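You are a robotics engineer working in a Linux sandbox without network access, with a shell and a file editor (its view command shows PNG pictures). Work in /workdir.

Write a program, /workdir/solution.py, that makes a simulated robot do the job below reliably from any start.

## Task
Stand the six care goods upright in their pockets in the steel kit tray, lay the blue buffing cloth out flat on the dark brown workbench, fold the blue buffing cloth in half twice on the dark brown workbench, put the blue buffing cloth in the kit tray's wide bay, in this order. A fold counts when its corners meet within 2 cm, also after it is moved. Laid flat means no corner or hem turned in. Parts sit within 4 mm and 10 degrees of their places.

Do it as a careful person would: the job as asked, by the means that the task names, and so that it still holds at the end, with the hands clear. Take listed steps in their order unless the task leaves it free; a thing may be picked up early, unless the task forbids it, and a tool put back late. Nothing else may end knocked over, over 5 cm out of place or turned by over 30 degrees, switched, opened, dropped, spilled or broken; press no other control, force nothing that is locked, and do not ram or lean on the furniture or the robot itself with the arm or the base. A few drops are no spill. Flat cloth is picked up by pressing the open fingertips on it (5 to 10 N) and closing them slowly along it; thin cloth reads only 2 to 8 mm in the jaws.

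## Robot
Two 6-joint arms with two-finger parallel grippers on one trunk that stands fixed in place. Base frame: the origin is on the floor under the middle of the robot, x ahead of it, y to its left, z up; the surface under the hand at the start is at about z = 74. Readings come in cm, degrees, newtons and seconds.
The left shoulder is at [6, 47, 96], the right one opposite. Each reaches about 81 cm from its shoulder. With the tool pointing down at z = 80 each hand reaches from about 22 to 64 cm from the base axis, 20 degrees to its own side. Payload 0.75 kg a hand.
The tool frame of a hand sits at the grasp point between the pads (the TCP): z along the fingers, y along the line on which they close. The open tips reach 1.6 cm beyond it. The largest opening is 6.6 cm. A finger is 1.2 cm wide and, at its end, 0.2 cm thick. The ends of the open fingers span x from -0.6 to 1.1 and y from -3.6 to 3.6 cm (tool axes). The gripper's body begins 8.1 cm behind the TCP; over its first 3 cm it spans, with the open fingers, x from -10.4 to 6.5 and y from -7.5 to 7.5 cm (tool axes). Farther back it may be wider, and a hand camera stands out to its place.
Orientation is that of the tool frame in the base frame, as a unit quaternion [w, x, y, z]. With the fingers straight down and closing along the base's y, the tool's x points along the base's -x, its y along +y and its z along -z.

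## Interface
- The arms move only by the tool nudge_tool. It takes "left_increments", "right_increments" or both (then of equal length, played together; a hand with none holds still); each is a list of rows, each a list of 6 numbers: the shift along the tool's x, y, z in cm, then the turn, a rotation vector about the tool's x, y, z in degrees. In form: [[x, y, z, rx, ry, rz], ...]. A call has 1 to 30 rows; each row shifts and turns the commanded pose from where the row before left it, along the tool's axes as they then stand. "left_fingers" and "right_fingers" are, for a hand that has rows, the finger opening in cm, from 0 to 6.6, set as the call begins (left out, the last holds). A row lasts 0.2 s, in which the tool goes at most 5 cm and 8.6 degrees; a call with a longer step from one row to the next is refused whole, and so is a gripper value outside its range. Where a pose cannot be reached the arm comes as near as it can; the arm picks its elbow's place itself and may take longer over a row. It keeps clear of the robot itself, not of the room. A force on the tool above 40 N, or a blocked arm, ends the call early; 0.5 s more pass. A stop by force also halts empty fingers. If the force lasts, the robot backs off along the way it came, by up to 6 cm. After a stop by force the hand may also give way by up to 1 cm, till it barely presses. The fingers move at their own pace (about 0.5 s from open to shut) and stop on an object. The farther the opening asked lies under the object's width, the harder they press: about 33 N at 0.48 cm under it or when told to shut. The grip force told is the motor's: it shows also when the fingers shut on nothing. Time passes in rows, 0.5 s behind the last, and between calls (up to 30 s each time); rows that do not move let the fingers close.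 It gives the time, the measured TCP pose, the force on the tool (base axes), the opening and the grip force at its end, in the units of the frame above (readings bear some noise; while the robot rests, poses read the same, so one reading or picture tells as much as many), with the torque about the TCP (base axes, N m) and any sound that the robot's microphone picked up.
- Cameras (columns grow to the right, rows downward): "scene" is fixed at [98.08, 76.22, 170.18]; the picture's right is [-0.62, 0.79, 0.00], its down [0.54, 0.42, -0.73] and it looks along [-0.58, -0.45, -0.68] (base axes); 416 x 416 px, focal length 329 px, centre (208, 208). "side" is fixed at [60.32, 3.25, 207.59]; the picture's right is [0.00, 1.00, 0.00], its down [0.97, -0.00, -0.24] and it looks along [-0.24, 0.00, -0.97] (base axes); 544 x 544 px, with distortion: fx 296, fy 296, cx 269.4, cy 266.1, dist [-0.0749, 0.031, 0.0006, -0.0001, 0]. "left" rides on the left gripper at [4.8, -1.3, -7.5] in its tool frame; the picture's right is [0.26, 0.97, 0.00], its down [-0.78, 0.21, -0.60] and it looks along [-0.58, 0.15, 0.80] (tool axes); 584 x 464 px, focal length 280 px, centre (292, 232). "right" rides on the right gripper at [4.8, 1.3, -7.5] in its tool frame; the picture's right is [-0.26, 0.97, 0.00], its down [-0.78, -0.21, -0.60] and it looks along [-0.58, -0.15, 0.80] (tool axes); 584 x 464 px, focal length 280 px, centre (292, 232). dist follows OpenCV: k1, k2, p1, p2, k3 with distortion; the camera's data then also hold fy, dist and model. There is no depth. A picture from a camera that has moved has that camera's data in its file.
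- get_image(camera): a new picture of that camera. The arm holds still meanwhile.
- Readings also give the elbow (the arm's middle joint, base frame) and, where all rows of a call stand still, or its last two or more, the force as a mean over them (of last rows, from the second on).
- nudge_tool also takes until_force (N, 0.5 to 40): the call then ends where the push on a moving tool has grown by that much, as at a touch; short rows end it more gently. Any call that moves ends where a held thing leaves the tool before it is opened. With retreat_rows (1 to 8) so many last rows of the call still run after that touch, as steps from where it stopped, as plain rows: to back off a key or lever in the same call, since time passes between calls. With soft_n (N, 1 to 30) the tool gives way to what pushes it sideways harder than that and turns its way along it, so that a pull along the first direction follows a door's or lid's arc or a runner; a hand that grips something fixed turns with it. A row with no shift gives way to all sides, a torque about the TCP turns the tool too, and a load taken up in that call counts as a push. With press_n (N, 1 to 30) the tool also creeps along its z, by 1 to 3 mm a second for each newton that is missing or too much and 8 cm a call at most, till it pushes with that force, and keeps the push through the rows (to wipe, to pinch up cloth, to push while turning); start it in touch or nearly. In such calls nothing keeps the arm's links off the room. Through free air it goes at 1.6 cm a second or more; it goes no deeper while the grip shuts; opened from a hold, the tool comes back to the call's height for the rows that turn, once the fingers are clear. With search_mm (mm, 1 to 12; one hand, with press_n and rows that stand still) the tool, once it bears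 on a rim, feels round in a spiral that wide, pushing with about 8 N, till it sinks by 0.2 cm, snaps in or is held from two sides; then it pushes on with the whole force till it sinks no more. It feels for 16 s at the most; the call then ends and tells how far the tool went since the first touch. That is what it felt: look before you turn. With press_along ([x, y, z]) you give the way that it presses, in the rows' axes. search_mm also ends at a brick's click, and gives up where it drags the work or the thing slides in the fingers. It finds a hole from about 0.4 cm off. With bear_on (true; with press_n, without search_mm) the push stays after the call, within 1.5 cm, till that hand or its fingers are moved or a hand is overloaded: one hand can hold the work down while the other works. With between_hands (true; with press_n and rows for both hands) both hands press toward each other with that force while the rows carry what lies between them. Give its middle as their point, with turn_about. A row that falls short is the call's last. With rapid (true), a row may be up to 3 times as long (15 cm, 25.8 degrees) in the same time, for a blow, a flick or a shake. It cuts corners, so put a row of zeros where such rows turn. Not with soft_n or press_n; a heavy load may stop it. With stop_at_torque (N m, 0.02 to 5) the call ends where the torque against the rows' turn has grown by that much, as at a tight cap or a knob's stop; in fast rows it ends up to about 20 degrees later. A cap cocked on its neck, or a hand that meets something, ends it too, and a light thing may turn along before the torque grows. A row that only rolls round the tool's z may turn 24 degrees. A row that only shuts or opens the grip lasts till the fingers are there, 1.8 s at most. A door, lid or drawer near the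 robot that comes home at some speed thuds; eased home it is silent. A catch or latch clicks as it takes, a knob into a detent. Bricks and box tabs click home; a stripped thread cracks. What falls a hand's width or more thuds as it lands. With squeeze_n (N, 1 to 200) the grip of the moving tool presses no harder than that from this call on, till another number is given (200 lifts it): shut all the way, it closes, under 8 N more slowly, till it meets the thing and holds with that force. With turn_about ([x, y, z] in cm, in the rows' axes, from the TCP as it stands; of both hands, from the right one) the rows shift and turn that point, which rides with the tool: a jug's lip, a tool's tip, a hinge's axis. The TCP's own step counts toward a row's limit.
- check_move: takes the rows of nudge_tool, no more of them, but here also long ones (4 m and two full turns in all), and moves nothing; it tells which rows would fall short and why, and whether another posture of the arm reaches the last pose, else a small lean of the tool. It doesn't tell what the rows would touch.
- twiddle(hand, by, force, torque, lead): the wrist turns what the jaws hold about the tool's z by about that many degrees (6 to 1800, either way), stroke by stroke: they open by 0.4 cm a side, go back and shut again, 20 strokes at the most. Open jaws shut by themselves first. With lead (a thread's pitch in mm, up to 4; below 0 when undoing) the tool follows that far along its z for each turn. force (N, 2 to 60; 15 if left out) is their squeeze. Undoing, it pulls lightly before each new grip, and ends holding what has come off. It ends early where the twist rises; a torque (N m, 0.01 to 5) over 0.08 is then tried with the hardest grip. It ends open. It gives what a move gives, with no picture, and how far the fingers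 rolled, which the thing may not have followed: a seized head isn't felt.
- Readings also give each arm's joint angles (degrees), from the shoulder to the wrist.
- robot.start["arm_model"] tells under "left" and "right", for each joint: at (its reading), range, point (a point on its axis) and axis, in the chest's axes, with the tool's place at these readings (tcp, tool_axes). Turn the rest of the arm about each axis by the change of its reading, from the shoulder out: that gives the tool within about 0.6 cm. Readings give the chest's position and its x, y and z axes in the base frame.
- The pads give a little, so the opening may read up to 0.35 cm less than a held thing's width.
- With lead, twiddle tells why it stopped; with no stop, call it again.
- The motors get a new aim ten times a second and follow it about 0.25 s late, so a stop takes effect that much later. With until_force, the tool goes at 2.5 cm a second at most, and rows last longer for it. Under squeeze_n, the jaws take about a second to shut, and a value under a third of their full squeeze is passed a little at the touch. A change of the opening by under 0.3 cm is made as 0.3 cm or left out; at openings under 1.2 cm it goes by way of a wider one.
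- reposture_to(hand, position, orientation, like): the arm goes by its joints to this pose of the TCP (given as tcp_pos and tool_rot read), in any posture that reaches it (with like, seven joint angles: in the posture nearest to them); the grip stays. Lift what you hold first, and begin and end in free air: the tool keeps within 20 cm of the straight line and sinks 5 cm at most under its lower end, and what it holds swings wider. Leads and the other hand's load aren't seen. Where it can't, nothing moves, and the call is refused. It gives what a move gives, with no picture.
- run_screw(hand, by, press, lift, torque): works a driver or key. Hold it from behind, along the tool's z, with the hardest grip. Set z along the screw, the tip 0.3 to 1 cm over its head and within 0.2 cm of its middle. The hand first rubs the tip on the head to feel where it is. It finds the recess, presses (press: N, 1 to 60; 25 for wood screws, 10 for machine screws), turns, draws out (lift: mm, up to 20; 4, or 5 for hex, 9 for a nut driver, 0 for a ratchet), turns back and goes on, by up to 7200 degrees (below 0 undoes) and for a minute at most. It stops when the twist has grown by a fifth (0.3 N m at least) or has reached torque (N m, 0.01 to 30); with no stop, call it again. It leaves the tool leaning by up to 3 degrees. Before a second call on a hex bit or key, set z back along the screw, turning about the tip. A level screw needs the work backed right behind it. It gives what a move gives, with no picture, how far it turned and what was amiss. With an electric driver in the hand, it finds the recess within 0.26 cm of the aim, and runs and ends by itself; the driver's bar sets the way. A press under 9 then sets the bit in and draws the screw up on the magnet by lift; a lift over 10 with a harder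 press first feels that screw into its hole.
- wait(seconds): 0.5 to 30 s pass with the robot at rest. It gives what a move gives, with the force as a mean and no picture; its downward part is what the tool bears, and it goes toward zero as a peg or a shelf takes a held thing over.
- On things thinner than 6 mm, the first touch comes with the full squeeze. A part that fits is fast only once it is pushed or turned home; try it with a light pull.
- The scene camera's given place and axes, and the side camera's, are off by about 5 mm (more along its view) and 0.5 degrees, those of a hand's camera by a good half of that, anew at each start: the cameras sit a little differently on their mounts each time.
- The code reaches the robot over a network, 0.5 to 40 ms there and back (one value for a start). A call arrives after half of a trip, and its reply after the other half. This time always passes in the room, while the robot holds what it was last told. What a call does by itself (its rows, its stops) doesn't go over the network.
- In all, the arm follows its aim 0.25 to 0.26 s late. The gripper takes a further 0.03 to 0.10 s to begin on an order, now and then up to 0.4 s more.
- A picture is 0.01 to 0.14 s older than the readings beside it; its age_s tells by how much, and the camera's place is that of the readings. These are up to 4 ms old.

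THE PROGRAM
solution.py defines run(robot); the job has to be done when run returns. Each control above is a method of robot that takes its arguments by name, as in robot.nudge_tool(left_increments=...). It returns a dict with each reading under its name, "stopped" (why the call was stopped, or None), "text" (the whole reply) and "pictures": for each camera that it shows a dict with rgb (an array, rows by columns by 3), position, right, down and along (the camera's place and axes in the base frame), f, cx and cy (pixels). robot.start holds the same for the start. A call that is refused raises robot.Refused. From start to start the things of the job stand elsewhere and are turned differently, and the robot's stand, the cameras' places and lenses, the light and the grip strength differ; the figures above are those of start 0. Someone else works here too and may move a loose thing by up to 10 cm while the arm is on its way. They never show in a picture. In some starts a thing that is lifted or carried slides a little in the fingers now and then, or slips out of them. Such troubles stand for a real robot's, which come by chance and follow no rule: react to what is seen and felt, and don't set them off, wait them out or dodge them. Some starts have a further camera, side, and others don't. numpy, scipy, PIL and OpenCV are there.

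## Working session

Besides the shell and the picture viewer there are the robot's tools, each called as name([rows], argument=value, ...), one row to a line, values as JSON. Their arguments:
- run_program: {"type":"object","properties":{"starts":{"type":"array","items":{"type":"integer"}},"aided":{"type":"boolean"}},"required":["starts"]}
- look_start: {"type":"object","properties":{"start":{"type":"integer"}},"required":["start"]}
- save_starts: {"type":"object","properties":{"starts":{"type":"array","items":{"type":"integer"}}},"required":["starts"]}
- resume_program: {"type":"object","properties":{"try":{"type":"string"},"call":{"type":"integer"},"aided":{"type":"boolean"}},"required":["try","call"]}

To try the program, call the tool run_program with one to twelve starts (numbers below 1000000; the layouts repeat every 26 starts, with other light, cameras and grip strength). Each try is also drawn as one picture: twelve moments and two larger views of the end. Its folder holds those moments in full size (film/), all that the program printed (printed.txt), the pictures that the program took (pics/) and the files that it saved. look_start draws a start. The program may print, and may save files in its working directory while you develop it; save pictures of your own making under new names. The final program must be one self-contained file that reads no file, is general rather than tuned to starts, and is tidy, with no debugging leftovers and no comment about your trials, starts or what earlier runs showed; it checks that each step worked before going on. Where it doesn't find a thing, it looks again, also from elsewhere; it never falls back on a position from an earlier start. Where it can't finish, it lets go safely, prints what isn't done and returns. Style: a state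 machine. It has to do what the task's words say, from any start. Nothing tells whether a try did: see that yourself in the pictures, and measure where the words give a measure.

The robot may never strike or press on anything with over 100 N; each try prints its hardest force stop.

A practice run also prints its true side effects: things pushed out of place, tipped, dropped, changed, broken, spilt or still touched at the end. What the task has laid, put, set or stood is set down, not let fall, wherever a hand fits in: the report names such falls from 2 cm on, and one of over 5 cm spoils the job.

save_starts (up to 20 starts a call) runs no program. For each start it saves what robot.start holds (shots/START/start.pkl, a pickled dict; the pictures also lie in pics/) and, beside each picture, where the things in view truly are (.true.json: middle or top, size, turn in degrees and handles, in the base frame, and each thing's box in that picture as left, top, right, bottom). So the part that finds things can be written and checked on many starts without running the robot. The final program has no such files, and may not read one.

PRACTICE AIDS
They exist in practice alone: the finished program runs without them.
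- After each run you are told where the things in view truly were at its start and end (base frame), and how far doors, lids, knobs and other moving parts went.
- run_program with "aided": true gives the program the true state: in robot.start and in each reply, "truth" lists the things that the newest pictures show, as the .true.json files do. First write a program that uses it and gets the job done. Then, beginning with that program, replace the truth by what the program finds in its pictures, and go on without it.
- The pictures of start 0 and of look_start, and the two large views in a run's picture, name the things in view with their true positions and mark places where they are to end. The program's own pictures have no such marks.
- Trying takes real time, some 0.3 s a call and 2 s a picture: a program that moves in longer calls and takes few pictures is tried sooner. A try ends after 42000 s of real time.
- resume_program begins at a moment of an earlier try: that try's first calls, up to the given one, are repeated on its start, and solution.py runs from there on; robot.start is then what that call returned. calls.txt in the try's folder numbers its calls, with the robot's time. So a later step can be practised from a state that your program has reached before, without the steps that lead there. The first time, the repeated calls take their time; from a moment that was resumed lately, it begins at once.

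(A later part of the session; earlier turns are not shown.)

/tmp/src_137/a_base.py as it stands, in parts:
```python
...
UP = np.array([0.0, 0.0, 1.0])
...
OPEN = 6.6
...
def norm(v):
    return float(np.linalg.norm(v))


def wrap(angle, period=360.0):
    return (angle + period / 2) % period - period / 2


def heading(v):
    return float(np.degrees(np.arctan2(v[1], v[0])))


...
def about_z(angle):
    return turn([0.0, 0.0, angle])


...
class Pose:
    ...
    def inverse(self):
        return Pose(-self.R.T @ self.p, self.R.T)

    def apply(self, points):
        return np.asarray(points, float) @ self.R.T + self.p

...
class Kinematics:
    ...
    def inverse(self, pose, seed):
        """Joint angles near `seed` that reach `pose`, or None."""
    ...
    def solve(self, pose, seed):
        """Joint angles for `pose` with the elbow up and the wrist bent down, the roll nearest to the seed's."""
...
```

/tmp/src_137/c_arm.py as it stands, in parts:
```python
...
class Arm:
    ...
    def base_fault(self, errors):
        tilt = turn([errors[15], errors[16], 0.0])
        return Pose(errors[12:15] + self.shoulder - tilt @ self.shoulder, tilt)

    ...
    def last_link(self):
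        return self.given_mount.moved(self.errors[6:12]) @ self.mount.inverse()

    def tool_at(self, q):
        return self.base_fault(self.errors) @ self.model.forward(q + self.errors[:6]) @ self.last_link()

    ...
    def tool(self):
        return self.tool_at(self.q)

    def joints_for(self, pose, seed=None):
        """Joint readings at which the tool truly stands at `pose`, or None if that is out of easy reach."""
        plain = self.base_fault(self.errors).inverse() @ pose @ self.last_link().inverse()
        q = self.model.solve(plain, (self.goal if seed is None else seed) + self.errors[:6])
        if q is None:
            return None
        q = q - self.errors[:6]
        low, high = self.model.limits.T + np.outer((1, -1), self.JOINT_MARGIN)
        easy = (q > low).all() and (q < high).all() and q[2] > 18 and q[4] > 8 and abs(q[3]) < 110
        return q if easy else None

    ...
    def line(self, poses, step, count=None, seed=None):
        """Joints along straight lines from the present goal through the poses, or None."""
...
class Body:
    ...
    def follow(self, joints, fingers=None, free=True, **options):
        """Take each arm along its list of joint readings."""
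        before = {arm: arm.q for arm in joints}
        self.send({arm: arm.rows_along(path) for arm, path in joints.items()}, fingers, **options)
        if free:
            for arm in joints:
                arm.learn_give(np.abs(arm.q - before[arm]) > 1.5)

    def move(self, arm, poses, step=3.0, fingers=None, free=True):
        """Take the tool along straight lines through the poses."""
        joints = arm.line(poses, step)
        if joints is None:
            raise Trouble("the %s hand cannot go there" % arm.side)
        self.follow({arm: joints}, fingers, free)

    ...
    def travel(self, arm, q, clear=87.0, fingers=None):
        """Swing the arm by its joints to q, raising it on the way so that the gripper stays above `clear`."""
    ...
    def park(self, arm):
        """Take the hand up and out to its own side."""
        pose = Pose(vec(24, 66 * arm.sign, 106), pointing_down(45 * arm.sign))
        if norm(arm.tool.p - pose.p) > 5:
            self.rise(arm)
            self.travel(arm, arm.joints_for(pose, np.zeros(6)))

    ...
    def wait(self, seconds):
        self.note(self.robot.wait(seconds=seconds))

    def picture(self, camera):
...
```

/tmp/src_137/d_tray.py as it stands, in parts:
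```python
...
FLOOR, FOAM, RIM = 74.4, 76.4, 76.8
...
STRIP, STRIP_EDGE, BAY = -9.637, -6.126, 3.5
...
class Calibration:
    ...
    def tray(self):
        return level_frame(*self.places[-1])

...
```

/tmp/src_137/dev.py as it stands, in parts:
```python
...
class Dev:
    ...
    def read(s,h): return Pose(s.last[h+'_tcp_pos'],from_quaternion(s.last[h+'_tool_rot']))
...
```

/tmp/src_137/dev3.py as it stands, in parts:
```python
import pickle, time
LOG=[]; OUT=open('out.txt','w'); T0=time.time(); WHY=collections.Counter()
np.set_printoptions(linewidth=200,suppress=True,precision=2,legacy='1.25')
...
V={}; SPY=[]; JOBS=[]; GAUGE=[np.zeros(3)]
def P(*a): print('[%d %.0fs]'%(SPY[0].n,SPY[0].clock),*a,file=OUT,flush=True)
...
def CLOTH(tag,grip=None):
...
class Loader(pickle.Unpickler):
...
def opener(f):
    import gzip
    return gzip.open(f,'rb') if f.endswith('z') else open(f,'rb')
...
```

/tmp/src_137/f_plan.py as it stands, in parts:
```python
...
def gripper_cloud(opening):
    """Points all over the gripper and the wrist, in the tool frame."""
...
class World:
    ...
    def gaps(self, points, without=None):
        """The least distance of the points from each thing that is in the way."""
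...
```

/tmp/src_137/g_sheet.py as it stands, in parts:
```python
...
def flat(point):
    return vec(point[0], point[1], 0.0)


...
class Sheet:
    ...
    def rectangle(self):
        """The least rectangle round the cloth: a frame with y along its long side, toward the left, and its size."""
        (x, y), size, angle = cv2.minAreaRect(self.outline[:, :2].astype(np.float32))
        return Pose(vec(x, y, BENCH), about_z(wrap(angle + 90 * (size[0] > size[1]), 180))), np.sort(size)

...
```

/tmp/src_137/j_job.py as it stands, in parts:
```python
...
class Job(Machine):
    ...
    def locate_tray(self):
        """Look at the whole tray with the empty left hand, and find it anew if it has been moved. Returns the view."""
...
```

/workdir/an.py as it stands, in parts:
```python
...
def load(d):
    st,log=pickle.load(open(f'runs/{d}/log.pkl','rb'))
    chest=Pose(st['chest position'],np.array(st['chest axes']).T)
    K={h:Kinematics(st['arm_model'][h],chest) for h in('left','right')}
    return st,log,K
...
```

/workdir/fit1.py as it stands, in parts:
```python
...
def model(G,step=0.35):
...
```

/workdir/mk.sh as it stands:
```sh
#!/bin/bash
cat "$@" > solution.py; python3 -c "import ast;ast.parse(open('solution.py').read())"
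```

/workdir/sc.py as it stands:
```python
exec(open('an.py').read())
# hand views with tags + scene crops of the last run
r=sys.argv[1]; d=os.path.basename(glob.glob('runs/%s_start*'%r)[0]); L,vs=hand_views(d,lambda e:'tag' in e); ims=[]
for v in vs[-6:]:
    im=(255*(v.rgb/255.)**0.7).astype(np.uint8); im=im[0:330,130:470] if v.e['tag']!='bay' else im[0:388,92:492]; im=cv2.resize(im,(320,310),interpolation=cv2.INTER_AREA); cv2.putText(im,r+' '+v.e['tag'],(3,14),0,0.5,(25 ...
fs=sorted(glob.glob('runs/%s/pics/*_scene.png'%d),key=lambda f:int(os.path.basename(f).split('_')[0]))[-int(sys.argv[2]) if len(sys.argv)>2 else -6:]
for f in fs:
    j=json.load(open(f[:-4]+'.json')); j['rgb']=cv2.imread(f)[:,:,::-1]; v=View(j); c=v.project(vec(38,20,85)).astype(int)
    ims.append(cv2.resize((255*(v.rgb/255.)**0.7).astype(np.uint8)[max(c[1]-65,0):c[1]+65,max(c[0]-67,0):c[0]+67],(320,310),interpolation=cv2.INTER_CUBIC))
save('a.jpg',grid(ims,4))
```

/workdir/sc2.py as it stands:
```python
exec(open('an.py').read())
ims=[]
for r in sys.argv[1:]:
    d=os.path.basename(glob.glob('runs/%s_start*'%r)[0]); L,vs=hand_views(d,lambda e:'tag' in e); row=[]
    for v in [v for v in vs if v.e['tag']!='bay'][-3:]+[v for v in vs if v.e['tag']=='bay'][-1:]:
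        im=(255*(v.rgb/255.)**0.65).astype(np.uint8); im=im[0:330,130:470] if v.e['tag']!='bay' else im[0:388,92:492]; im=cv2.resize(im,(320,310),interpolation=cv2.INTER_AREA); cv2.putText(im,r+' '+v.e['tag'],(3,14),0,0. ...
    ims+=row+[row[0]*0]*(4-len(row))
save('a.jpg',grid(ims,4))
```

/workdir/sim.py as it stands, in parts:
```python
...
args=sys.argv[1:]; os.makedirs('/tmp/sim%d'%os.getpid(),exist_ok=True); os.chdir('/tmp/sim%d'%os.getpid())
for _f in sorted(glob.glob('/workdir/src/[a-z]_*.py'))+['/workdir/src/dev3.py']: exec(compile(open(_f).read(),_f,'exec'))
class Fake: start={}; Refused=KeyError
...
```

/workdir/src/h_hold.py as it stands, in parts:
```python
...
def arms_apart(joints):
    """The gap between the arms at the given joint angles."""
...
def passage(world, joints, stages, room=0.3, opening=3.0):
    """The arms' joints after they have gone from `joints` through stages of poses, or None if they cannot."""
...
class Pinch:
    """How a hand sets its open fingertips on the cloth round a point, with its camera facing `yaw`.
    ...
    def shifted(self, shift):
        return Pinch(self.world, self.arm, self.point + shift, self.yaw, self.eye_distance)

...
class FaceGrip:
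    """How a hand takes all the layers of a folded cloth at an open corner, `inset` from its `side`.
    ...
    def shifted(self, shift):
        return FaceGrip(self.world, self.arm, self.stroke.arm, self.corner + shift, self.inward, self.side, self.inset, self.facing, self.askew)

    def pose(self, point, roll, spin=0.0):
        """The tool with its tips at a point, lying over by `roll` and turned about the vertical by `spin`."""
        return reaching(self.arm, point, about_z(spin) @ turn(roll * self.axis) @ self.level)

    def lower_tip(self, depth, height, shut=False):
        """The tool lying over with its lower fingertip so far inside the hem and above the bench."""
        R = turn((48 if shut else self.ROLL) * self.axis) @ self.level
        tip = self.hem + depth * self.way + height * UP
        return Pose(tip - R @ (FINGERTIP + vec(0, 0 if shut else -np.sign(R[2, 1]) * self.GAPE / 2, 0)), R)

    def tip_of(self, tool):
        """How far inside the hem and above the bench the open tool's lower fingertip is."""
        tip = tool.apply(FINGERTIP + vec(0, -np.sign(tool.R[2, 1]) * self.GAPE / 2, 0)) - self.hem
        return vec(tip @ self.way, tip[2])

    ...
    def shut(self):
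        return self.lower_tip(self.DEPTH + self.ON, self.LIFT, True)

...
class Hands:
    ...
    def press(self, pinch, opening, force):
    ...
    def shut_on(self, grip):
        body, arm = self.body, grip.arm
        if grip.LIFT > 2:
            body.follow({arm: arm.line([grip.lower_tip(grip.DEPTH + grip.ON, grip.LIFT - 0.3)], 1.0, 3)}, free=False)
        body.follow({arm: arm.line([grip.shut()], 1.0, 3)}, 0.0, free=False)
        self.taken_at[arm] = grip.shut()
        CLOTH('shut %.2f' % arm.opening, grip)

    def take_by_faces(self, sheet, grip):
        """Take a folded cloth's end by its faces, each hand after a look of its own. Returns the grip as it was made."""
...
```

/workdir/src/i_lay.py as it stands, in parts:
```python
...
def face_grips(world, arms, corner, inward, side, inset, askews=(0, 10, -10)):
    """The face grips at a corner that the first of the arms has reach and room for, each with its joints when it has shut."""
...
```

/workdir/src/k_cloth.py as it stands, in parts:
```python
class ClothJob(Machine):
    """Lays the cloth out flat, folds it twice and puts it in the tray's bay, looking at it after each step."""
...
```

View /workdir/v/a.jpg

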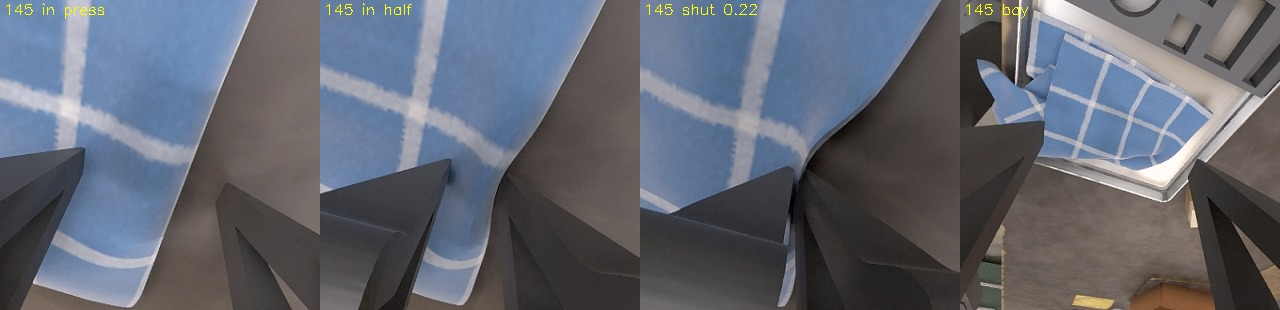

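```bash
cd /workdir
cat > exp/q3.py <<'EOF'
def corner_lay(world,grip,size,way,roll):
    along=way*world.tray.R[:,1]; spin=wrap(heading(along)-heading(grip.inward)); side,back=about_z(spin)@grip.side,about_z(spin)@grip.way
    corner=world.tray.apply((BAY,0,FLOOR))-(size[1]/2-V.get('short',0.0))*along+(size[0]/2-V.get('in',0.3))*side
    end=corner-grip.inset*side+grip.DEPTH*back; L=norm(size)-grip.DEPTH-1.5; r0=V.get('r0',25)
    at=lambda s,h,r:grip.pose(end+s*back+h*UP,r,spin); high=grip.hem+31*UP+8*grip.way
    path=V.get('path',((28,0.5),(23,-1.5),(17,-5),(11.5,-8.5),(7,-12),(3.2,-16)))
    first=end+path[0][0]*back
    carrying=[grip.pose(grip.hem+6*UP+4*grip.way,45),grip.pose(grip.hem+15*UP+7*grip.way,35),grip.pose(high,r0)]
    carrying+=[grip.pose(high+f*flat(first-high),r0,f*spin) for f in np.linspace(0,1,7)[1:]]
    laying=[at(s,L+h,r0) for s,h in path]+[at(0.6,2.8,roll),at(0,1.4,roll)]
    return carrying,laying,[at(-1.5,3.0,roll),at(-2.6,5.5,roll*0.8),at(-2.6,12,roll*0.3)],side

def lab(self):
    body,sheet,world,hands,arm=self.body,self.sheet,self.world,self.hands,self.left
    self.job.locate_tray()
    frame,size=sheet.rectangle()
    far,left=np.sign(frame.R[:,0]@self.open_side),np.sign(frame.R[:,1]@self.open_end)
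    corner,inward,side=sheet.corner(far,left)[0],-left*frame.R[:,1],far*frame.R[:,0]
    FaceGrip.DEPTH,FaceGrip.ON,FaceGrip.LIFT=V.get('depth',2.6),0.0,V.get('lift',1.1); plan=None
    def final(g):
        sk=V.get('sk',30); f=FaceGrip(world,arm,arm,g.corner,inward,side,V.get('wing',2.4)-g.DEPTH*np.tan(np.radians(sk)),g.facing,sk*np.sign(np.cross(side,inward)[2])); f.DEPTH=g.DEPTH/np.cos(np.radians(sk)); return f
    for grip,joints in face_grips(world,self.arms,corner,inward,side,V.get('inset',6.0),(0,)):
        f=final(grip)
        for roll,way in itertools.product((30,22,14),V.get('ways',(1,-1))):
            *parts,sd=corner_lay(world,f,size,way,roll)
            if sd@world.tray.R[:,0]*V.get('foam',1)<0 and passage(world,joints,[[f.shut()]]+[[p] for part in parts for p in part],0.1,1.4): plan=way,roll; break
        if plan: break
    P('PLAN',plan,grip.facing,grip.stroke.arm.side,dict(WHY))
    if not plan: return None
    hands.shut_on=lambda g:None
    grip=hands.take_by_faces(sheet,grip); del hands.shut_on; CLOTH('in',grip); f=final(grip); h=grip.tip_of(arm.tool_at(arm.goal))[1]
    body.move(arm,[f.lower_tip(f.DEPTH,h+V.get('up',0.0))],0.6,free=False); CLOTH('in slid',grip); P('  tip',f.tip_of(arm.tool))
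    hands.shut_on(f)
    carrying,laying,withdrawing,_=corner_lay(world,f,size,*plan)
    body.move(arm,carrying[:3],2.5,free=False); body.picture('scene'); CLOTH('hang')
    body.move(arm,carrying[3:],2.5,free=False); body.wait(1.0); body.picture('scene'); P('  opening',arm.opening)
    body.move(arm,laying[:3],2.0,free=False); body.picture('scene')
    body.move(arm,laying[3:],2.0,free=False); body.picture('scene'); CLOTH('down')
    body.follow({arm:arm.line([laying[-1].shifted(0.4*UP)],1.0,2)},2.4,free=False); hands.taken_at.clear()
    body.move(arm,withdrawing,1.5,free=False)
    return self.check_bay
lab.__name__='stow'; ClothJob.stow=lab
EOF
echo "wing=2.4" > variants.txt; ./mk.sh src/[a-k]_*.py src/dev3.py exp/q3.py
```

```text
(no output)
```

resume_program(try="138_start9", call=320, aided=true)

```text
start 9: the program ran to its end; ended at 600 s after 4 calls; force stops 0; side effects: none; picture: runs/146_start9/film.png
truly, at the start (base frame, cm): steel kit tray middle [37.7, 30.6, 75.4], turned -90.0 degrees; polish bottle middle [58.1, 51.8, 78.4], turned -51.0 degrees; wax jar middle [66.2, 19.2, 76.0], turned 170.0 degrees; buffing bar middle [59.6, 37.8, 77.1], turned -96.0 degrees; buffing bar middle [75.8, 47.4, 77.1], turned 123.0 degrees; scouring block middle [58.9, 43.6, 76.3], turned 135.0 degrees; hand brush middle [54.4, 17.9, 76.5], turned -58.0 degrees; blue buffing cloth middle [44.3, -0.5, 76.3], its own corners [[46.8, -5.8, 74.1], [55.5, -4.8, 74.1], [48.4, -5.9, 78.7], [31.8, 4.2, 74.1]], 21% lying open; dark brown workbench top [60.0, -20.5, 74.0], turned -90.0 degrees; kit tray's wide bay top [37.7, 27.1, 74.4], turned -90.0 degrees; sleeve nut middle [88.9, 34.0, 93.5], turned -90.0 degrees; washer middle [89.9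, 34.0, 93.0], turned -90.0 degrees
truly, at the end (base frame, cm): steel kit tray middle [37.7, 30.6, 75.4], turned -90.0 degrees; polish bottle middle [58.1, 51.8, 78.4], turned -51.0 degrees; wax jar middle [66.2, 19.2, 76.0], turned 170.0 degrees; buffing bar middle [59.6, 37.8, 77.1], turned -96.0 degrees; buffing bar middle [75.8, 47.4, 77.1], turned 123.0 degrees; scouring block middle [58.9, 43.6, 76.3], turned 135.0 degrees; hand brush middle [54.4, 17.9, 76.5], turned -58.0 degrees; blue buffing cloth middle [35.3, -14.5, 74.4], its own corners [[40.8, -4.2, 74.1], [41.1, -4.7, 74.2], [42.0, -4.0, 74.4], [41.1, -5.4, 74.6]], 27% lying open; dark brown workbench top [60.0, -20.5, 74.0], turned -90.0 degrees; kit tray's wide bay top [37.7, 27.1, 74.4], turned -90.0 degrees
```

```bash
cd /workdir && cat > o.sh <<'EOF'
#!/bin/bash
for r in "$@"; do for d in runs/${r}_start*; do echo "== $d"; cut -c1-${W:-190} $d/out.txt | grep -av "tray share\|KEPT\|DONE\|END\|REVIVED\|offset\|views"; done; done
EOF
chmod +x o.sh; ./o.sh 146; python3 sc.py 146
```

```text
== runs/146_start9
[320 589s] VARIANT wing=2.4
[323 597s] PLAN None 90 right {'joints left': 8}
[323 597s]   why {'joints left': 8}
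[324 600s] real 9.018633127212524Traceback (most recent call last):
  File "/workdir/sc.py", line 10, in <module>
    save('a.jpg',grid(ims,4))
                 ~~~~^^^^^^^
  File "<string>", line 20, in grid
    return _nx.concatenate(arrs, 0, dtype=dtype, casting=casting)
           ~~~~~~~~~~~~~~~^^^^^^^^^^^^^^^^^^^^^^^^^^^^^^^^^^^^^^^
ValueError: need at least one array to concatenate
```

View /workdir/v/a.jpg

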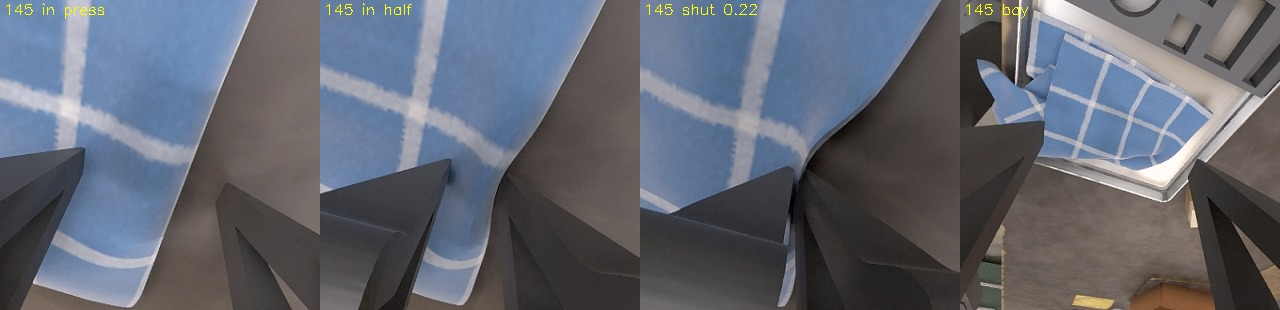

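```bash
cd /workdir && cat > ofl.py <<'EOF'
import sys,pickle,glob,gzip,os
_s=''.join(open(f).read() for f in sorted(glob.glob('/workdir/src/[a-k]_*.py')))+open('/workdir/src/dev3.py').read().replace("OUT=open('out.txt','w')","OUT=sys.stdout")
exec(compile(_s,'all','exec'))
class _R:
    n=0; clock=0; aided=False; truth=None
SPY.append(_R())
def ck(f):
    with opener(f) as fh: h=pickle.load(fh); job=Loader(fh).load()
    return job
EOF
cat > t3.py <<'EOF'
exec(open('ofl.py').read()); exec(open('exp/q3.py').read())
self=ck('runs/138_start9/ck_320.pkz'); sheet,world,arm=self.sheet,self.world,self.left
frame,size=sheet.rectangle()
far,left=np.sign(frame.R[:,0]@self.open_side),np.sign(frame.R[:,1]@self.open_end)
corner,inward,side=sheet.corner(far,left)[0],-left*frame.R[:,1],far*frame.R[:,0]
FaceGrip.DEPTH=2.6;FaceGrip.ON=0;FaceGrip.LIFT=1.1
print(world.tray.p,world.tray.R[:,0])
for grip,joints in face_grips(world,self.arms,corner,inward,side,6.0,(0,)):
    sk=30; f=FaceGrip(world,arm,arm,corner,inward,side,0.9,grip.facing,sk*np.sign(np.cross(side,inward)[2]))
    for way in (1,-1):
        *parts,sd=corner_lay(world,f,size,way,22); print(grip.facing,way,sd@world.tray.R[:,0]); q=joints[arm]
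        for p in [f.shut()]+sum(parts,[]):
            path=arm.line([p],3.0,seed=q)
            if path is None: print('  fail',p.p,arm.joints_for(p,np.zeros(6))); break
            q=path[-1]; print('   ',p.p.round(),q.round(),world.gaps(p.apply(gripper_cloud(1.4)))[1:].min().round(1)) if sd@world.tray.R[:,0]<0 else 0
    break
EOF
python3 t3.py
```

```text
[37.95 30.26  0.  ] [-0.01 -1.    0.  ]
90 1 -1.0
    [41. -6. 76.] [43. 68. 47. 54. 62. -8.] 7.8
    [40. -7. 81.] [45. 61. 51. 52. 60. -7.] 9.0
    [ 39. -10.  90.] [50. 50. 52. 42. 56.  3.] 13.8
    [ 38. -10. 106.] [53. 35. 53. 35. 52.  8.] 19.3
    [ 41.  -6. 106.] [50. 33. 53. 26. 60. 28.] 21.5
    [ 43.  -1. 106.] [46. 31. 52. 19. 67. 44.] 23.0
    [ 46.   4. 106.] [43. 29. 52. 13. 72. 58.] 24.4
    [ 49.   9. 106.] [39. 28. 53.  8. 76. 69.] 24.9
    [ 51.  14. 106.] [35. 24. 59.  4. 72. 79.] 24.9
    [ 54.  19. 106.] [31. 22. 62. -0. 71. 90.] 24.9
    [54. 19. 98.] [31. 23. 77. -0. 55. 90.] 16.7
    [49. 21. 96.] [31. 14. 94. -0. 47. 90.] 15.0
    [44. 24. 93.] [ 31.   7. 112.  -0.  37.  90.] 13.8
    [39. 27. 89.] [ 31.   2. 127.  -0.  27.  90.] 9.4
    [36. 29. 86.] [ 31.  -0. 139.  -1.  17.  91.] 5.9
  fail [32.3  31.31 81.76] None
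90 -1 1.0
```

```bash
cd /workdir && echo "wing=2.4,foam=-1,path=((23,1.5),(21,-0.8),(17,-4),(12.5,-7.8),(7.5,-12),(3.4,-16))" > variants.txt
```

```text
(no output)
```

resume_program(try="138_start9", call=320, aided=true)

```text
start 9: the program ran to its end; ended at 657 s after 44 calls; force stops 0; side effects: none; picture: runs/147_start9/film.png
truly, at the start (base frame, cm): steel kit tray middle [37.7, 30.6, 75.4], turned -90.0 degrees; polish bottle middle [58.1, 51.8, 78.4], turned -51.0 degrees; wax jar middle [66.2, 19.2, 76.0], turned 170.0 degrees; buffing bar middle [59.6, 37.8, 77.1], turned -96.0 degrees; buffing bar middle [75.8, 47.4, 77.1], turned 123.0 degrees; scouring block middle [58.9, 43.6, 76.3], turned 135.0 degrees; hand brush middle [54.4, 17.9, 76.5], turned -58.0 degrees; blue buffing cloth middle [44.3, -0.5, 76.3], its own corners [[46.8, -5.8, 74.1], [55.5, -4.8, 74.1], [48.4, -5.9, 78.7], [31.8, 4.2, 74.1]], 21% lying open; dark brown workbench top [60.0, -20.5, 74.0], turned -90.0 degrees; kit tray's wide bay top [37.7, 27.1, 74.4], turned -90.0 degrees; sleeve nut middle [88.9, 34.0, 93.5], turned -90.0 degrees; washer middle [89.9, 34.0, 93.0], turned -90.0 degrees
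truly, at the end (base frame, cm): steel kit tray middle [37.7, 30.6, 75.4], turned -90.0 degrees; polish bottle middle [58.1, 51.8, 78.4], turned -51.0 degrees; wax jar middle [66.2, 19.2, 76.0], turned 170.0 degrees; buffing bar middle [59.6, 37.8, 77.1], turned -96.0 degrees; buffing bar middle [75.8, 47.4, 77.1], turned 123.0 degrees; scouring block middle [58.9, 43.6, 76.3], turned 135.0 degrees; hand brush middle [54.4, 17.9, 76.5], turned -58.0 degrees; blue buffing cloth middle [39.0, 25.1, 75.0], its own corners [[47.9, 17.9, 74.5], [47.7, 17.8, 74.7], [47.7, 17.5, 76.7], [46.6, 17.8, 76.2]], 26% lying open; dark brown workbench top [60.0, -20.5, 74.0], turned -90.0 degrees; kit tray's wide bay top [37.7, 27.1, 74.4], turned -90.0 degrees
```

```bash
cd /workdir && ./o.sh 147; rm v/a.jpg; python3 sc.py 147 5
```

```text
== runs/147_start9
[320 589s] VARIANT wing=2.4,foam=-1,path=((23,1.5),(21,-0.8),(17,-4),(12.5,-7.8),(7.5,-12),(3.4,-16))
[323 597s] PLAN (-1, 30) 90 left {}
[327 603s]   pressed left lean 13.0 [0.1 0.  0.3] F 9.2
[333 612s] TRUE arch in [ 0.1  0.6 -0.1  1.3] side [3.8 4.2 5.1 4. ] z [0.1 0.2 0.3 0.6] top 77.0 max 1.8
[334 614s]   touch [-1.07  0.29] [-6.8 12.  15.2]
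[335 616s]   slid [1.28 0.32] [-1.3  3.   2.1]
[336 617s]   in [2.68 0.97]
[337 617s] TRUE in in [1.1 0.8 0.2 1.4] side [2.8 3.9 5.1 4.3] z [0.1 1.3 1.7 1.6] top 77.9 max 2.9
[339 621s] TRUE in slid in [2.1 2.3 2.  2.9] side [6.3 6.9 8.2 7.3] z [1.9 1.8 1.9 2.1] top 77.1 max 1.9
[339 621s]   tip [3.01 0.97]
[341 623s] TRUE shut 0.48 in [3.3 2.  2.3 3.2] side [1.6 1.8 2.9 2.1] z [0.7 3.  4.1 3.7] top 78.1 max 3.8
[344 626s] TRUE hang x [38.1 36.5 36.3 37.4] y [3.6 2.7 3.3 2.9] z [31.  33.  34.3 33.9] top 108.7 max 3.8
[347 633s]   opening 0.42
[352 638s] TRUE down x [8.7 8.3 9.2 8.5] y [7.4 7.9 7.4 6.8] z [1.5 4.  5.  4.2] top 79.4 max 3.5
[357 645s] TRUE FINAL x [9.2 9.3 9.6 9.3] y [10.3 10.1 10.1  9. ] z [0.1 0.3 2.3 1.8] top 76.8 max 2.2
[364 657s] real 158.44172048568726
```

View /workdir/v/a.jpg

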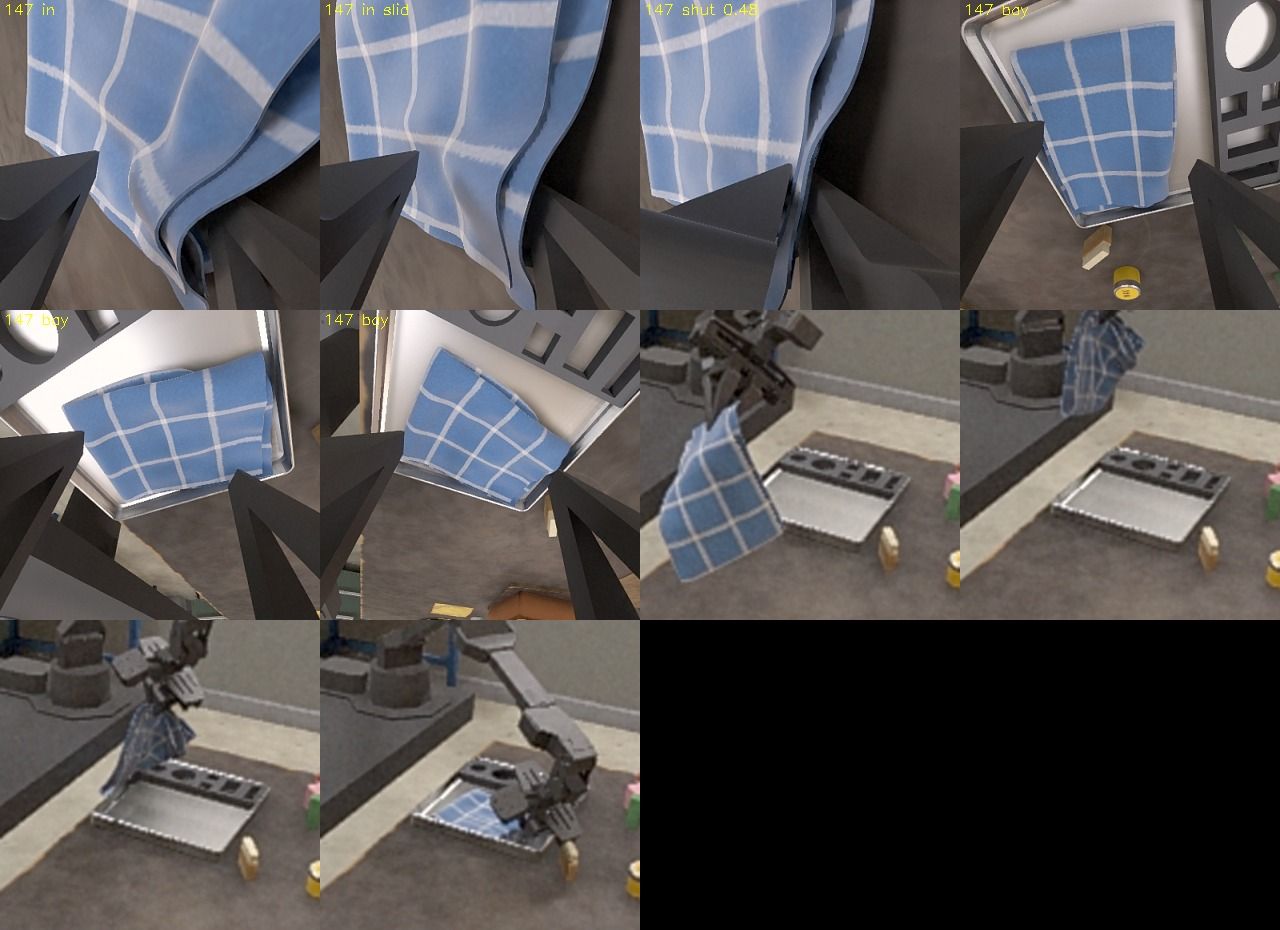

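```bash
cd /workdir
sed -i "s/V.get('in',0.3)/V.get('inn',1.6)/; s/((28,0.5),(23,-1.5),(17,-5),(11.5,-8.5),(7,-12),(3.2,-16))/((23,1.5),(21,-0.8),(17,-4),(12.5,-7.8),(7.5,-12),(3.4,-16))/; s/V.get('foam',1)/V.get('foam',-1)/" exp/q3.py; ./mk.sh src/[a-k]_*.py src/dev3.py exp/q3.py
printf "wing=1.8,ROLL=60.,GAPE=6.0\nwing=1.8,ROLL=60.,GAPE=6.0,sk=15,up=0.5\n" > variants.txt
```

```text
(no output)
```

resume_program(try="138_start9", call=320, aided=true)

```text
start 9: the program ran to its end; ended at 597 s after 3 calls; force stops 0; side effects: none; picture: runs/148_start9/film.png
truly, at the start (base frame, cm): steel kit tray middle [37.7, 30.6, 75.4], turned -90.0 degrees; polish bottle middle [58.1, 51.8, 78.4], turned -51.0 degrees; wax jar middle [66.2, 19.2, 76.0], turned 170.0 degrees; buffing bar middle [59.6, 37.8, 77.1], turned -96.0 degrees; buffing bar middle [75.8, 47.4, 77.1], turned 123.0 degrees; scouring block middle [58.9, 43.6, 76.3], turned 135.0 degrees; hand brush middle [54.4, 17.9, 76.5], turned -58.0 degrees; blue buffing cloth middle [44.3, -0.5, 76.3], its own corners [[46.8, -5.8, 74.1], [55.5, -4.8, 74.1], [48.4, -5.9, 78.7], [31.8, 4.2, 74.1]], 21% lying open; dark brown workbench top [60.0, -20.5, 74.0], turned -90.0 degrees; kit tray's wide bay top [37.7, 27.1, 74.4], turned -90.0 degrees; sleeve nut middle [88.9, 34.0, 93.5], turned -90.0 degrees; washer middle [89.9, 34.0, 93.0], turned -90.0 degrees
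truly, at the end (base frame, cm): steel kit tray middle [37.7, 30.6, 75.4], turned -90.0 degrees; polish bottle middle [58.1, 51.8, 78.4], turned -51.0 degrees; wax jar middle [66.2, 19.2, 76.0], turned 170.0 degrees; buffing bar middle [59.6, 37.8, 77.1], turned -96.0 degrees; buffing bar middle [75.8, 47.4, 77.1], turned 123.0 degrees; scouring block middle [58.9, 43.6, 76.3], turned 135.0 degrees; hand brush middle [54.4, 17.9, 76.5], turned -58.0 degrees; blue buffing cloth middle [35.3, -14.5, 74.4], its own corners [[40.8, -4.2, 74.1], [41.1, -4.7, 74.2], [42.0, -4.0, 74.4], [41.1, -5.4, 74.6]], 27% lying open; dark brown workbench top [60.0, -20.5, 74.0], turned -90.0 degrees; kit tray's wide bay top [37.7, 27.1, 74.4], turned -90.0 degrees
EXC
```

resume_program(try="138_start9", call=320, aided=true)

```text
start 9: the program ran to its end; ended at 597 s after 3 calls; force stops 0; side effects: none; picture: runs/149_start9/film.png
truly, at the start (base frame, cm): steel kit tray middle [37.7, 30.6, 75.4], turned -90.0 degrees; polish bottle middle [58.1, 51.8, 78.4], turned -51.0 degrees; wax jar middle [66.2, 19.2, 76.0], turned 170.0 degrees; buffing bar middle [59.6, 37.8, 77.1], turned -96.0 degrees; buffing bar middle [75.8, 47.4, 77.1], turned 123.0 degrees; scouring block middle [58.9, 43.6, 76.3], turned 135.0 degrees; hand brush middle [54.4, 17.9, 76.5], turned -58.0 degrees; blue buffing cloth middle [44.3, -0.5, 76.3], its own corners [[46.8, -5.8, 74.1], [55.5, -4.8, 74.1], [48.4, -5.9, 78.7], [31.8, 4.2, 74.1]], 21% lying open; dark brown workbench top [60.0, -20.5, 74.0], turned -90.0 degrees; kit tray's wide bay top [37.7, 27.1, 74.4], turned -90.0 degrees; sleeve nut middle [88.9, 34.0, 93.5], turned -90.0 degrees; washer middle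 [89.9, 34.0, 93.0], turned -90.0 degrees
truly, at the end (base frame, cm): steel kit tray middle [37.7, 30.6, 75.4], turned -90.0 degrees; polish bottle middle [58.1, 51.8, 78.4], turned -51.0 degrees; wax jar middle [66.2, 19.2, 76.0], turned 170.0 degrees; buffing bar middle [59.6, 37.8, 77.1], turned -96.0 degrees; buffing bar middle [75.8, 47.4, 77.1], turned 123.0 degrees; scouring block middle [58.9, 43.6, 76.3], turned 135.0 degrees; hand brush middle [54.4, 17.9, 76.5], turned -58.0 degrees; blue buffing cloth middle [35.3, -14.5, 74.4], its own corners [[40.8, -4.2, 74.1], [41.1, -4.7, 74.2], [42.0, -4.0, 74.4], [41.1, -5.4, 74.6]], 27% lying open; dark brown workbench top [60.0, -20.5, 74.0], turned -90.0 degrees; kit tray's wide bay top [37.7, 27.1, 74.4], turned -90.0 degrees
EXC
```

```bash
cd /workdir && ./o.sh 148 149; rm v/a.jpg; python3 sc2.py 148 149
```

```text
== runs/148_start9
[320 589s] VARIANT wing=1.8,ROLL=60.,GAPE=6.0
[323 597s] Traceback (most recent call last):
  File "solution.py", line 3203, in run
    try: main(robot)
         ~~~~^^^^^^^
  File "solution.py", line 3200, in main
    ~~~~~~~^^^^^^^^^^^^^^^^^^^^
  File "solution.py", line 3185, in drive
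    try: state=state()
               ~~~~~^^
  File "solution.py", line 3235, in lab
    P('PLAN',plan,grip.facing,grip.stroke.arm.side,dict(WHY))
                  ^^^^
UnboundLocalError: cannot access local variable 'grip' where it is not associated with a value

[323 597s] real 6.187436580657959
== runs/149_start9
[320 589s] VARIANT wing=1.8,ROLL=60.,GAPE=6.0,sk=15,up=0.5
[323 597s] Traceback (most recent call last):
  File "solution.py", line 3203, in run
    try: main(robot)
         ~~~~^^^^^^^
  File "solution.py", line 3200, in main
    ~~~~~~~^^^^^^^^^^^^^^^^^^^^
  File "solution.py", line 3185, in drive
    try: state=state()
               ~~~~~^^
  File "solution.py", line 3235, in lab
    P('PLAN',plan,grip.facing,grip.stroke.arm.side,dict(WHY))
                  ^^^^
UnboundLocalError: cannot access local variable 'grip' where it is not associated with a value

[323 597s] real 5.723580598831177Traceback (most recent call last):
  File "/workdir/sc2.py", line 7, in <module>
    ims+=row+[row[0]*0]*(4-len(row))
              ~~~^^^
IndexError: list index out of range
```

View /workdir/v/a.jpg

```text
The path /workdir/v/a.jpg does not exist. Please provide a valid path.
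```

```bash
cd /workdir && cat > t3.py <<'EOF'
exec(open('ofl.py').read())
self=ck('runs/138_start9/ck_320.pkz'); sheet,world,arm=self.sheet,self.world,self.left
print(arm.model.limits.T, arm.errors[:6], self.right.errors[:6])
frame,size=sheet.rectangle()
far,left=np.sign(frame.R[:,0]@self.open_side),np.sign(frame.R[:,1]@self.open_end)
corner,inward,side=sheet.corner(far,left)[0],-left*frame.R[:,1],far*frame.R[:,0]
for roll,gape in ((50,4.2),(56,5),(60,6)):
  FaceGrip.ROLL,FaceGrip.GAPE=roll,gape
  for sh in ((0,0,0),(0,4,0),(-4,2,0)):
    for sk in (0,30,-25):
        g=FaceGrip(world,arm,arm,corner+sh,inward,side,6 if sk<=0 else 1,90,sk*np.sign(np.cross(side,inward)[2])); p=g.lower_tip(2.6,0.0)
        q=arm.model.solve(arm.base_fault(arm.errors).inverse()@p@arm.last_link().inverse(),np.zeros(6))
        print(roll,sh,sk,None if q is None else (q-arm.errors[:6]).round(),world.gaps(p.apply(gripper_cloud(gape))).round(1)[:5],(p.apply(arm.model.wrist)-arm.shoulder).round())
EOF
python3 t3.py
```

```text
[[-175. -104.    2. -175. -105. -175.]
 [ 175.   70.  178.  175.  126.  175.]] [-0.01 -0.09 -0.33  0.24 -0.27  0.19] [ 0.19 -0.04  0.08 -0.58 -2.72  1.59]
50 (0, 0, 0) 0 [ 53.  52.  82.  86.  25. -19.] [-0.2  8.4 26.  11.1 21.8] [ 30. -39.  -7.]
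50 (0, 0, 0) 30 [44. 68. 46. 56. 62. -8.] [-0.2  8.8 27.  16.9 16.3] [ 41. -40.  -7.]
50 (0, 0, 0) -25 [ 59.  49.  87. 166.   7. -78.] [-0.2  7.  26.6  7.  24.5] [ 24. -41.  -7.]
50 (0, 4, 0) 0 [ 50.  48.  91.  95.  27. -31.] [-0.2  6.1 22.5 11.1 23.5] [ 30. -35.  -7.]
50 (0, 4, 0) 30 [ 41.  62.  60.  59.  60. -17.] [-0.2  5.  23.4 16.9 18. ] [ 41. -36.  -7.]
50 (0, 4, 0) -25 [ 56.  45.  97. 163.  13. -77.] [-0.2  3.  22.6  7.  26.1] [ 24. -37.  -7.]
50 (-4, 2, 0) 0 [ 55.  47.  94. 103.  24. -36.] [-0.2  7.3 24.3  7.1 26.5] [ 26. -37.  -7.]
50 (-4, 2, 0) 30 [ 46.  58.  67.  62.  55. -19.] [-0.2  7.  25.2 12.9 20.9] [ 37. -38.  -7.]
50 (-4, 2, 0) -25 [  62.   45.   98. -176.   13.  -93.] [-0.2  5.1 24.6  3.5 29.1] [ 20. -39.  -7.]
56 (0, 0, 0) 0 [ 52.  52.  84. 103.  29. -36.] [-0.2  7.6 24.2 11.1 22.5] [ 30. -38.  -8.]
56 (0, 0, 0) 30 [ 43.  69.  47.  63.  63. -14.] [-0.2  7.6 25.2 17.4 16.3] [ 42. -39.  -8.]
56 (0, 0, 0) -25 [ 59.  50.  91. 173.  16. -85.] [-0.2  6.9 25.7  6.3 25.5] [ 24. -39.  -8.]
56 (0, 4, 0) 0 [ 49.  48.  94. 109.  32. -45.] [-0.2  5.9 20.6 11.1 24.2] [ 30. -34.  -8.]
56 (0, 4, 0) 30 [ 40.  63.  61.  66.  62. -23.] [-0.2  4.8 21.6 17.4 18.1] [ 42. -35.  -8.]
56 (0, 4, 0) -25 [ 56.  46. 100. 169.  22. -83.] [-0.2  2.9 22.1  6.3 27.1] [ 24. -35.  -8.]
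56 (-4, 2, 0) 0 [ 54.  47.  96. 118.  30. -51.] [-0.2  5.9 22.4  7.1 27.2] [ 26. -36.  -8.]
56 (-4, 2, 0) 30 [ 44.  59.  68.  70.  57. -25.] [-0.2  6.4 23.4 13.4 20.9] [ 38. -37.  -8.]
56 (-4, 2, 0) -25 [  62.   45.  101. -178.   22.  -92.] [-0.2  5.  23.9  3.3 30.1] [ 20. -37.  -8.]
60 (0, 0, 0) 0 [ 51.  52.  86. 112.  32. -45.] [-0.2  6.7 23.3 11.1 22.8] [ 30. -37.  -9.]
60 (0, 0, 0) 30 [ 42.  69.  48.  68.  64. -18.] [-0.2  6.7 24.3 17.7 16.3] [ 42. -38.  -9.]
60 (0, 0, 0) -25 [ 59.  50.  92. 175.  22. -87.] [-0.2  6.7 24.8  6.  26.1] [ 24. -39.  -9.]
60 (0, 4, 0) 0 [ 48.  49.  95. 115.  36. -52.] [-0.2  5.2 19.6 11.1 24.4] [ 30. -33.  -9.]
60 (0, 4, 0) 30 [ 39.  63.  61.  70.  64. -26.] [-0.2  4.9 20.7 17.7 18.1] [ 42. -34.  -9.]
60 (0, 4, 0) -25 [ 56.  46. 101. 170.  28. -85.] [-0.2  3.  21.2  6.  27.9] [ 24. -35.  -9.]
60 (-4, 2, 0) 0 [ 54.  48.  97. 124.  34. -57.] [-0.2  5.3 21.5  7.1 27.4] [ 26. -35.  -9.]
60 (-4, 2, 0) 30 [ 44.  60.  68.  74.  59. -29.] [-0.2  5.8 22.5 13.7 20.8] [ 38. -36.  -9.]
60 (-4, 2, 0) -25 [  62.   46.  102. -178.   28.  -92.] [-0.2  5.  23.   2.9 30.8] [ 20. -37.  -9.]
```

```bash
cd /workdir && sed -i "s/and abs(q\[3\]) < 110/and abs(q[3]) < 110 + 1.5 * np.clip(q[4] - 15, 0, 17)/" src/c_arm.py && grep -n "abs(q\[3\])" src/*.py; ./mk.sh src/[a-k]_*.py src/dev3.py exp/q3.py
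printf "wing=1.8,ROLL=60.,GAPE=6.0,sk=25\nwing=1.8,ROLL=60.,GAPE=6.0,sk=15,up=0.5\n" > variants.txt
```

```text
src/c_arm.py:110:        easy = (q > low).all() and (q < high).all() and q[2] > 18 and q[4] > 8 and abs(q[3]) < 110 + 1.5 * np.clip(q[4] - 15, 0, 17)
src/d_tray.py:281:            if q is None or abs(q[3]) > 70 or abs(q[5]) > 130 or q[4] < 20 or tool.p[0] < 24:
src/f_plan.py:257:        return joints is not None and all(q[4] > 11 and abs(q[3]) < 100 for q in joints)
```

resume_program(try="138_start9", call=320, aided=true)

```text
start 9: the program ran to its end; ended at 659 s after 48 calls; force stops 0; side effects: none; picture: runs/150_start9/film.png
truly, at the start (base frame, cm): steel kit tray middle [37.7, 30.6, 75.4], turned -90.0 degrees; polish bottle middle [58.1, 51.8, 78.4], turned -51.0 degrees; wax jar middle [66.2, 19.2, 76.0], turned 170.0 degrees; buffing bar middle [59.6, 37.8, 77.1], turned -96.0 degrees; buffing bar middle [75.8, 47.4, 77.1], turned 123.0 degrees; scouring block middle [58.9, 43.6, 76.3], turned 135.0 degrees; hand brush middle [54.4, 17.9, 76.5], turned -58.0 degrees; blue buffing cloth middle [44.3, -0.5, 76.3], its own corners [[46.8, -5.8, 74.1], [55.5, -4.8, 74.1], [48.4, -5.9, 78.7], [31.8, 4.2, 74.1]], 21% lying open; dark brown workbench top [60.0, -20.5, 74.0], turned -90.0 degrees; kit tray's wide bay top [37.7, 27.1, 74.4], turned -90.0 degrees; sleeve nut middle [88.9, 34.0, 93.5], turned -90.0 degrees; washer middle [89.9, 34.0, 93.0], turned -90.0 degrees
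truly, at the end (base frame, cm): steel kit tray middle [37.7, 30.6, 75.4], turned -90.0 degrees; polish bottle middle [58.1, 51.8, 78.4], turned -51.0 degrees; wax jar middle [66.2, 19.2, 76.0], turned 170.0 degrees; buffing bar middle [59.6, 37.8, 77.1], turned -96.0 degrees; buffing bar middle [75.8, 47.4, 77.1], turned 123.0 degrees; scouring block middle [58.9, 43.6, 76.3], turned 135.0 degrees; hand brush middle [54.4, 17.9, 76.5], turned -58.0 degrees; blue buffing cloth middle [37.7, 26.3, 75.2], its own corners [[33.3, 19.5, 74.8], [46.1, 18.3, 74.5], [46.2, 17.5, 75.8], [45.0, 18.0, 75.5]], 26% lying open; dark brown workbench top [60.0, -20.5, 74.0], turned -90.0 degrees; kit tray's wide bay top [37.7, 27.1, 74.4], turned -90.0 degrees
```

```bash
cd /workdir && ./o.sh 150; python3 sc2.py 150
```

```text
== runs/150_start9
[320 589s] VARIANT wing=1.8,ROLL=60.,GAPE=6.0,sk=25
[323 597s] PLAN (-1, 30) 90 left {}
[330 606s]   pressed left lean 13.0 [-0.1 -0.1  0.3] F 9.3
[337 616s] TRUE arch in [ 0.1  0.7 -0.1  1.2] side [3.9 4.2 5.1 4.3] z [0.1 0.2 0.4 0.6] top 76.3 max 1.6
[338 617s]   touch [-0.99  0.3 ] [-6.3 10.2 12.7]
[339 619s]   slid [1.25 0.34] [-0.8  4.5  3. ]
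[340 621s]   in [2.81 0.97]
[341 621s] TRUE in in [0.8 0.8 0.1 1.5] side [3.  4.  5.1 4.7] z [0.1 0.9 0.9 1.1] top 77.4 max 2.4
[343 624s] TRUE in slid in [2.5 2.9 2.5 3.6] side [7.5 7.7 9.1 8.3] z [0.9 0.7 0.8 0.9] top 76.5 max 1.5
[343 624s]   tip [2.89 1.09]
[345 625s] TRUE shut 0.32 in [2.1 3.1 3.  3.9] side [2.3 2.1 3.6 2.9] z [0.6 1.7 2.6 2.1] top 76.7 max 2.6
[348 628s] TRUE hang x [32.2 37.5 37.  38.4] y [9.  3.3 5.5 5. ] z [ 7.3 30.4 32.5 32.4] top 106.9 max 26.2
[351 635s]   opening 0.32
[356 640s] TRUE down x [7.6 8.  9.2 8.7] y [-4.2  7.9  7.3  6.8] z [0.5 2.2 3.6 2.6] top 78.0 max 12.2
[361 647s] TRUE FINAL x [7.6 8.8 9.6 9.1] y [-4.3  8.5  8.6  7.4] z [0.4 0.1 1.4 1.1] top 76.8 max 13.1
[368 659s] real 141.300705909729
```

View /workdir/v/a.jpg

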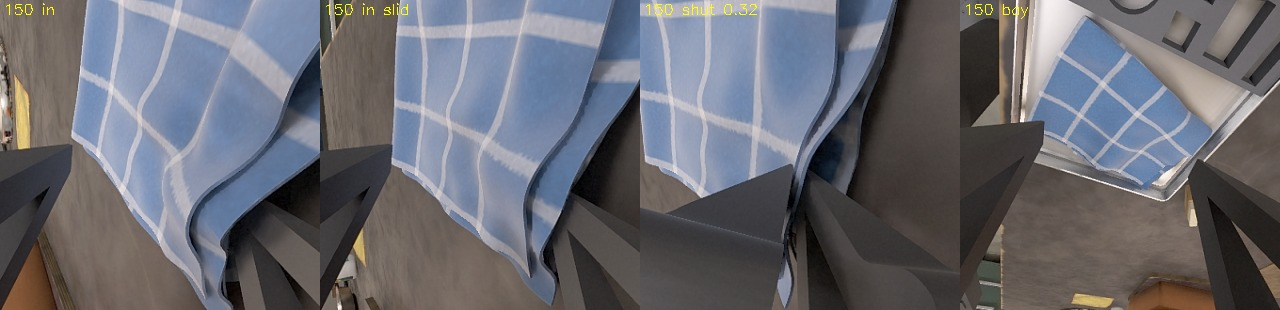

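```bash
cd /workdir
python3 - <<'EOF'
s=open('exp/q3.py').read()
s=s.replace("""    body.move(arm,[f.lower_tip(f.DEPTH,h+V.get('up',0.0))]""","""    pin=Pinch(world,self.right,grip.corner+V.get('pin',13.5)*inward-7.5*side,heading(inward)); P('  pin',pin.lean,arms_apart({arm:arm.goal,self.right:pin.joints}))
    body.travel(self.right,self.right.joints_for(pin.tool.shifted(7*UP),pin.joints),79,OPEN); hands.press(pin,OPEN,4)
    body.move(arm,[f.lower_tip(f.DEPTH,h+V.get('up',0.0))]""")
s=s.replace("    hands.shut_on(f)\n","    hands.shut_on(f); body.move(self.right,[pin.tool.shifted(3*UP),pin.tool.shifted(10*UP+4*inward)],2.0,free=False); body.park(self.right)\n")
open('exp/q3.py','w').write(s)
EOF
./mk.sh src/[a-k]_*.py src/dev3.py exp/q3.py
printf "wing=1.8,ROLL=60.,GAPE=6.0,sk=25,depth=2.9\nwing=1.8,ROLL=50.,GAPE=4.2,sk=25,depth=2.9\n" > variants.txt
```

```text
(no output)
```

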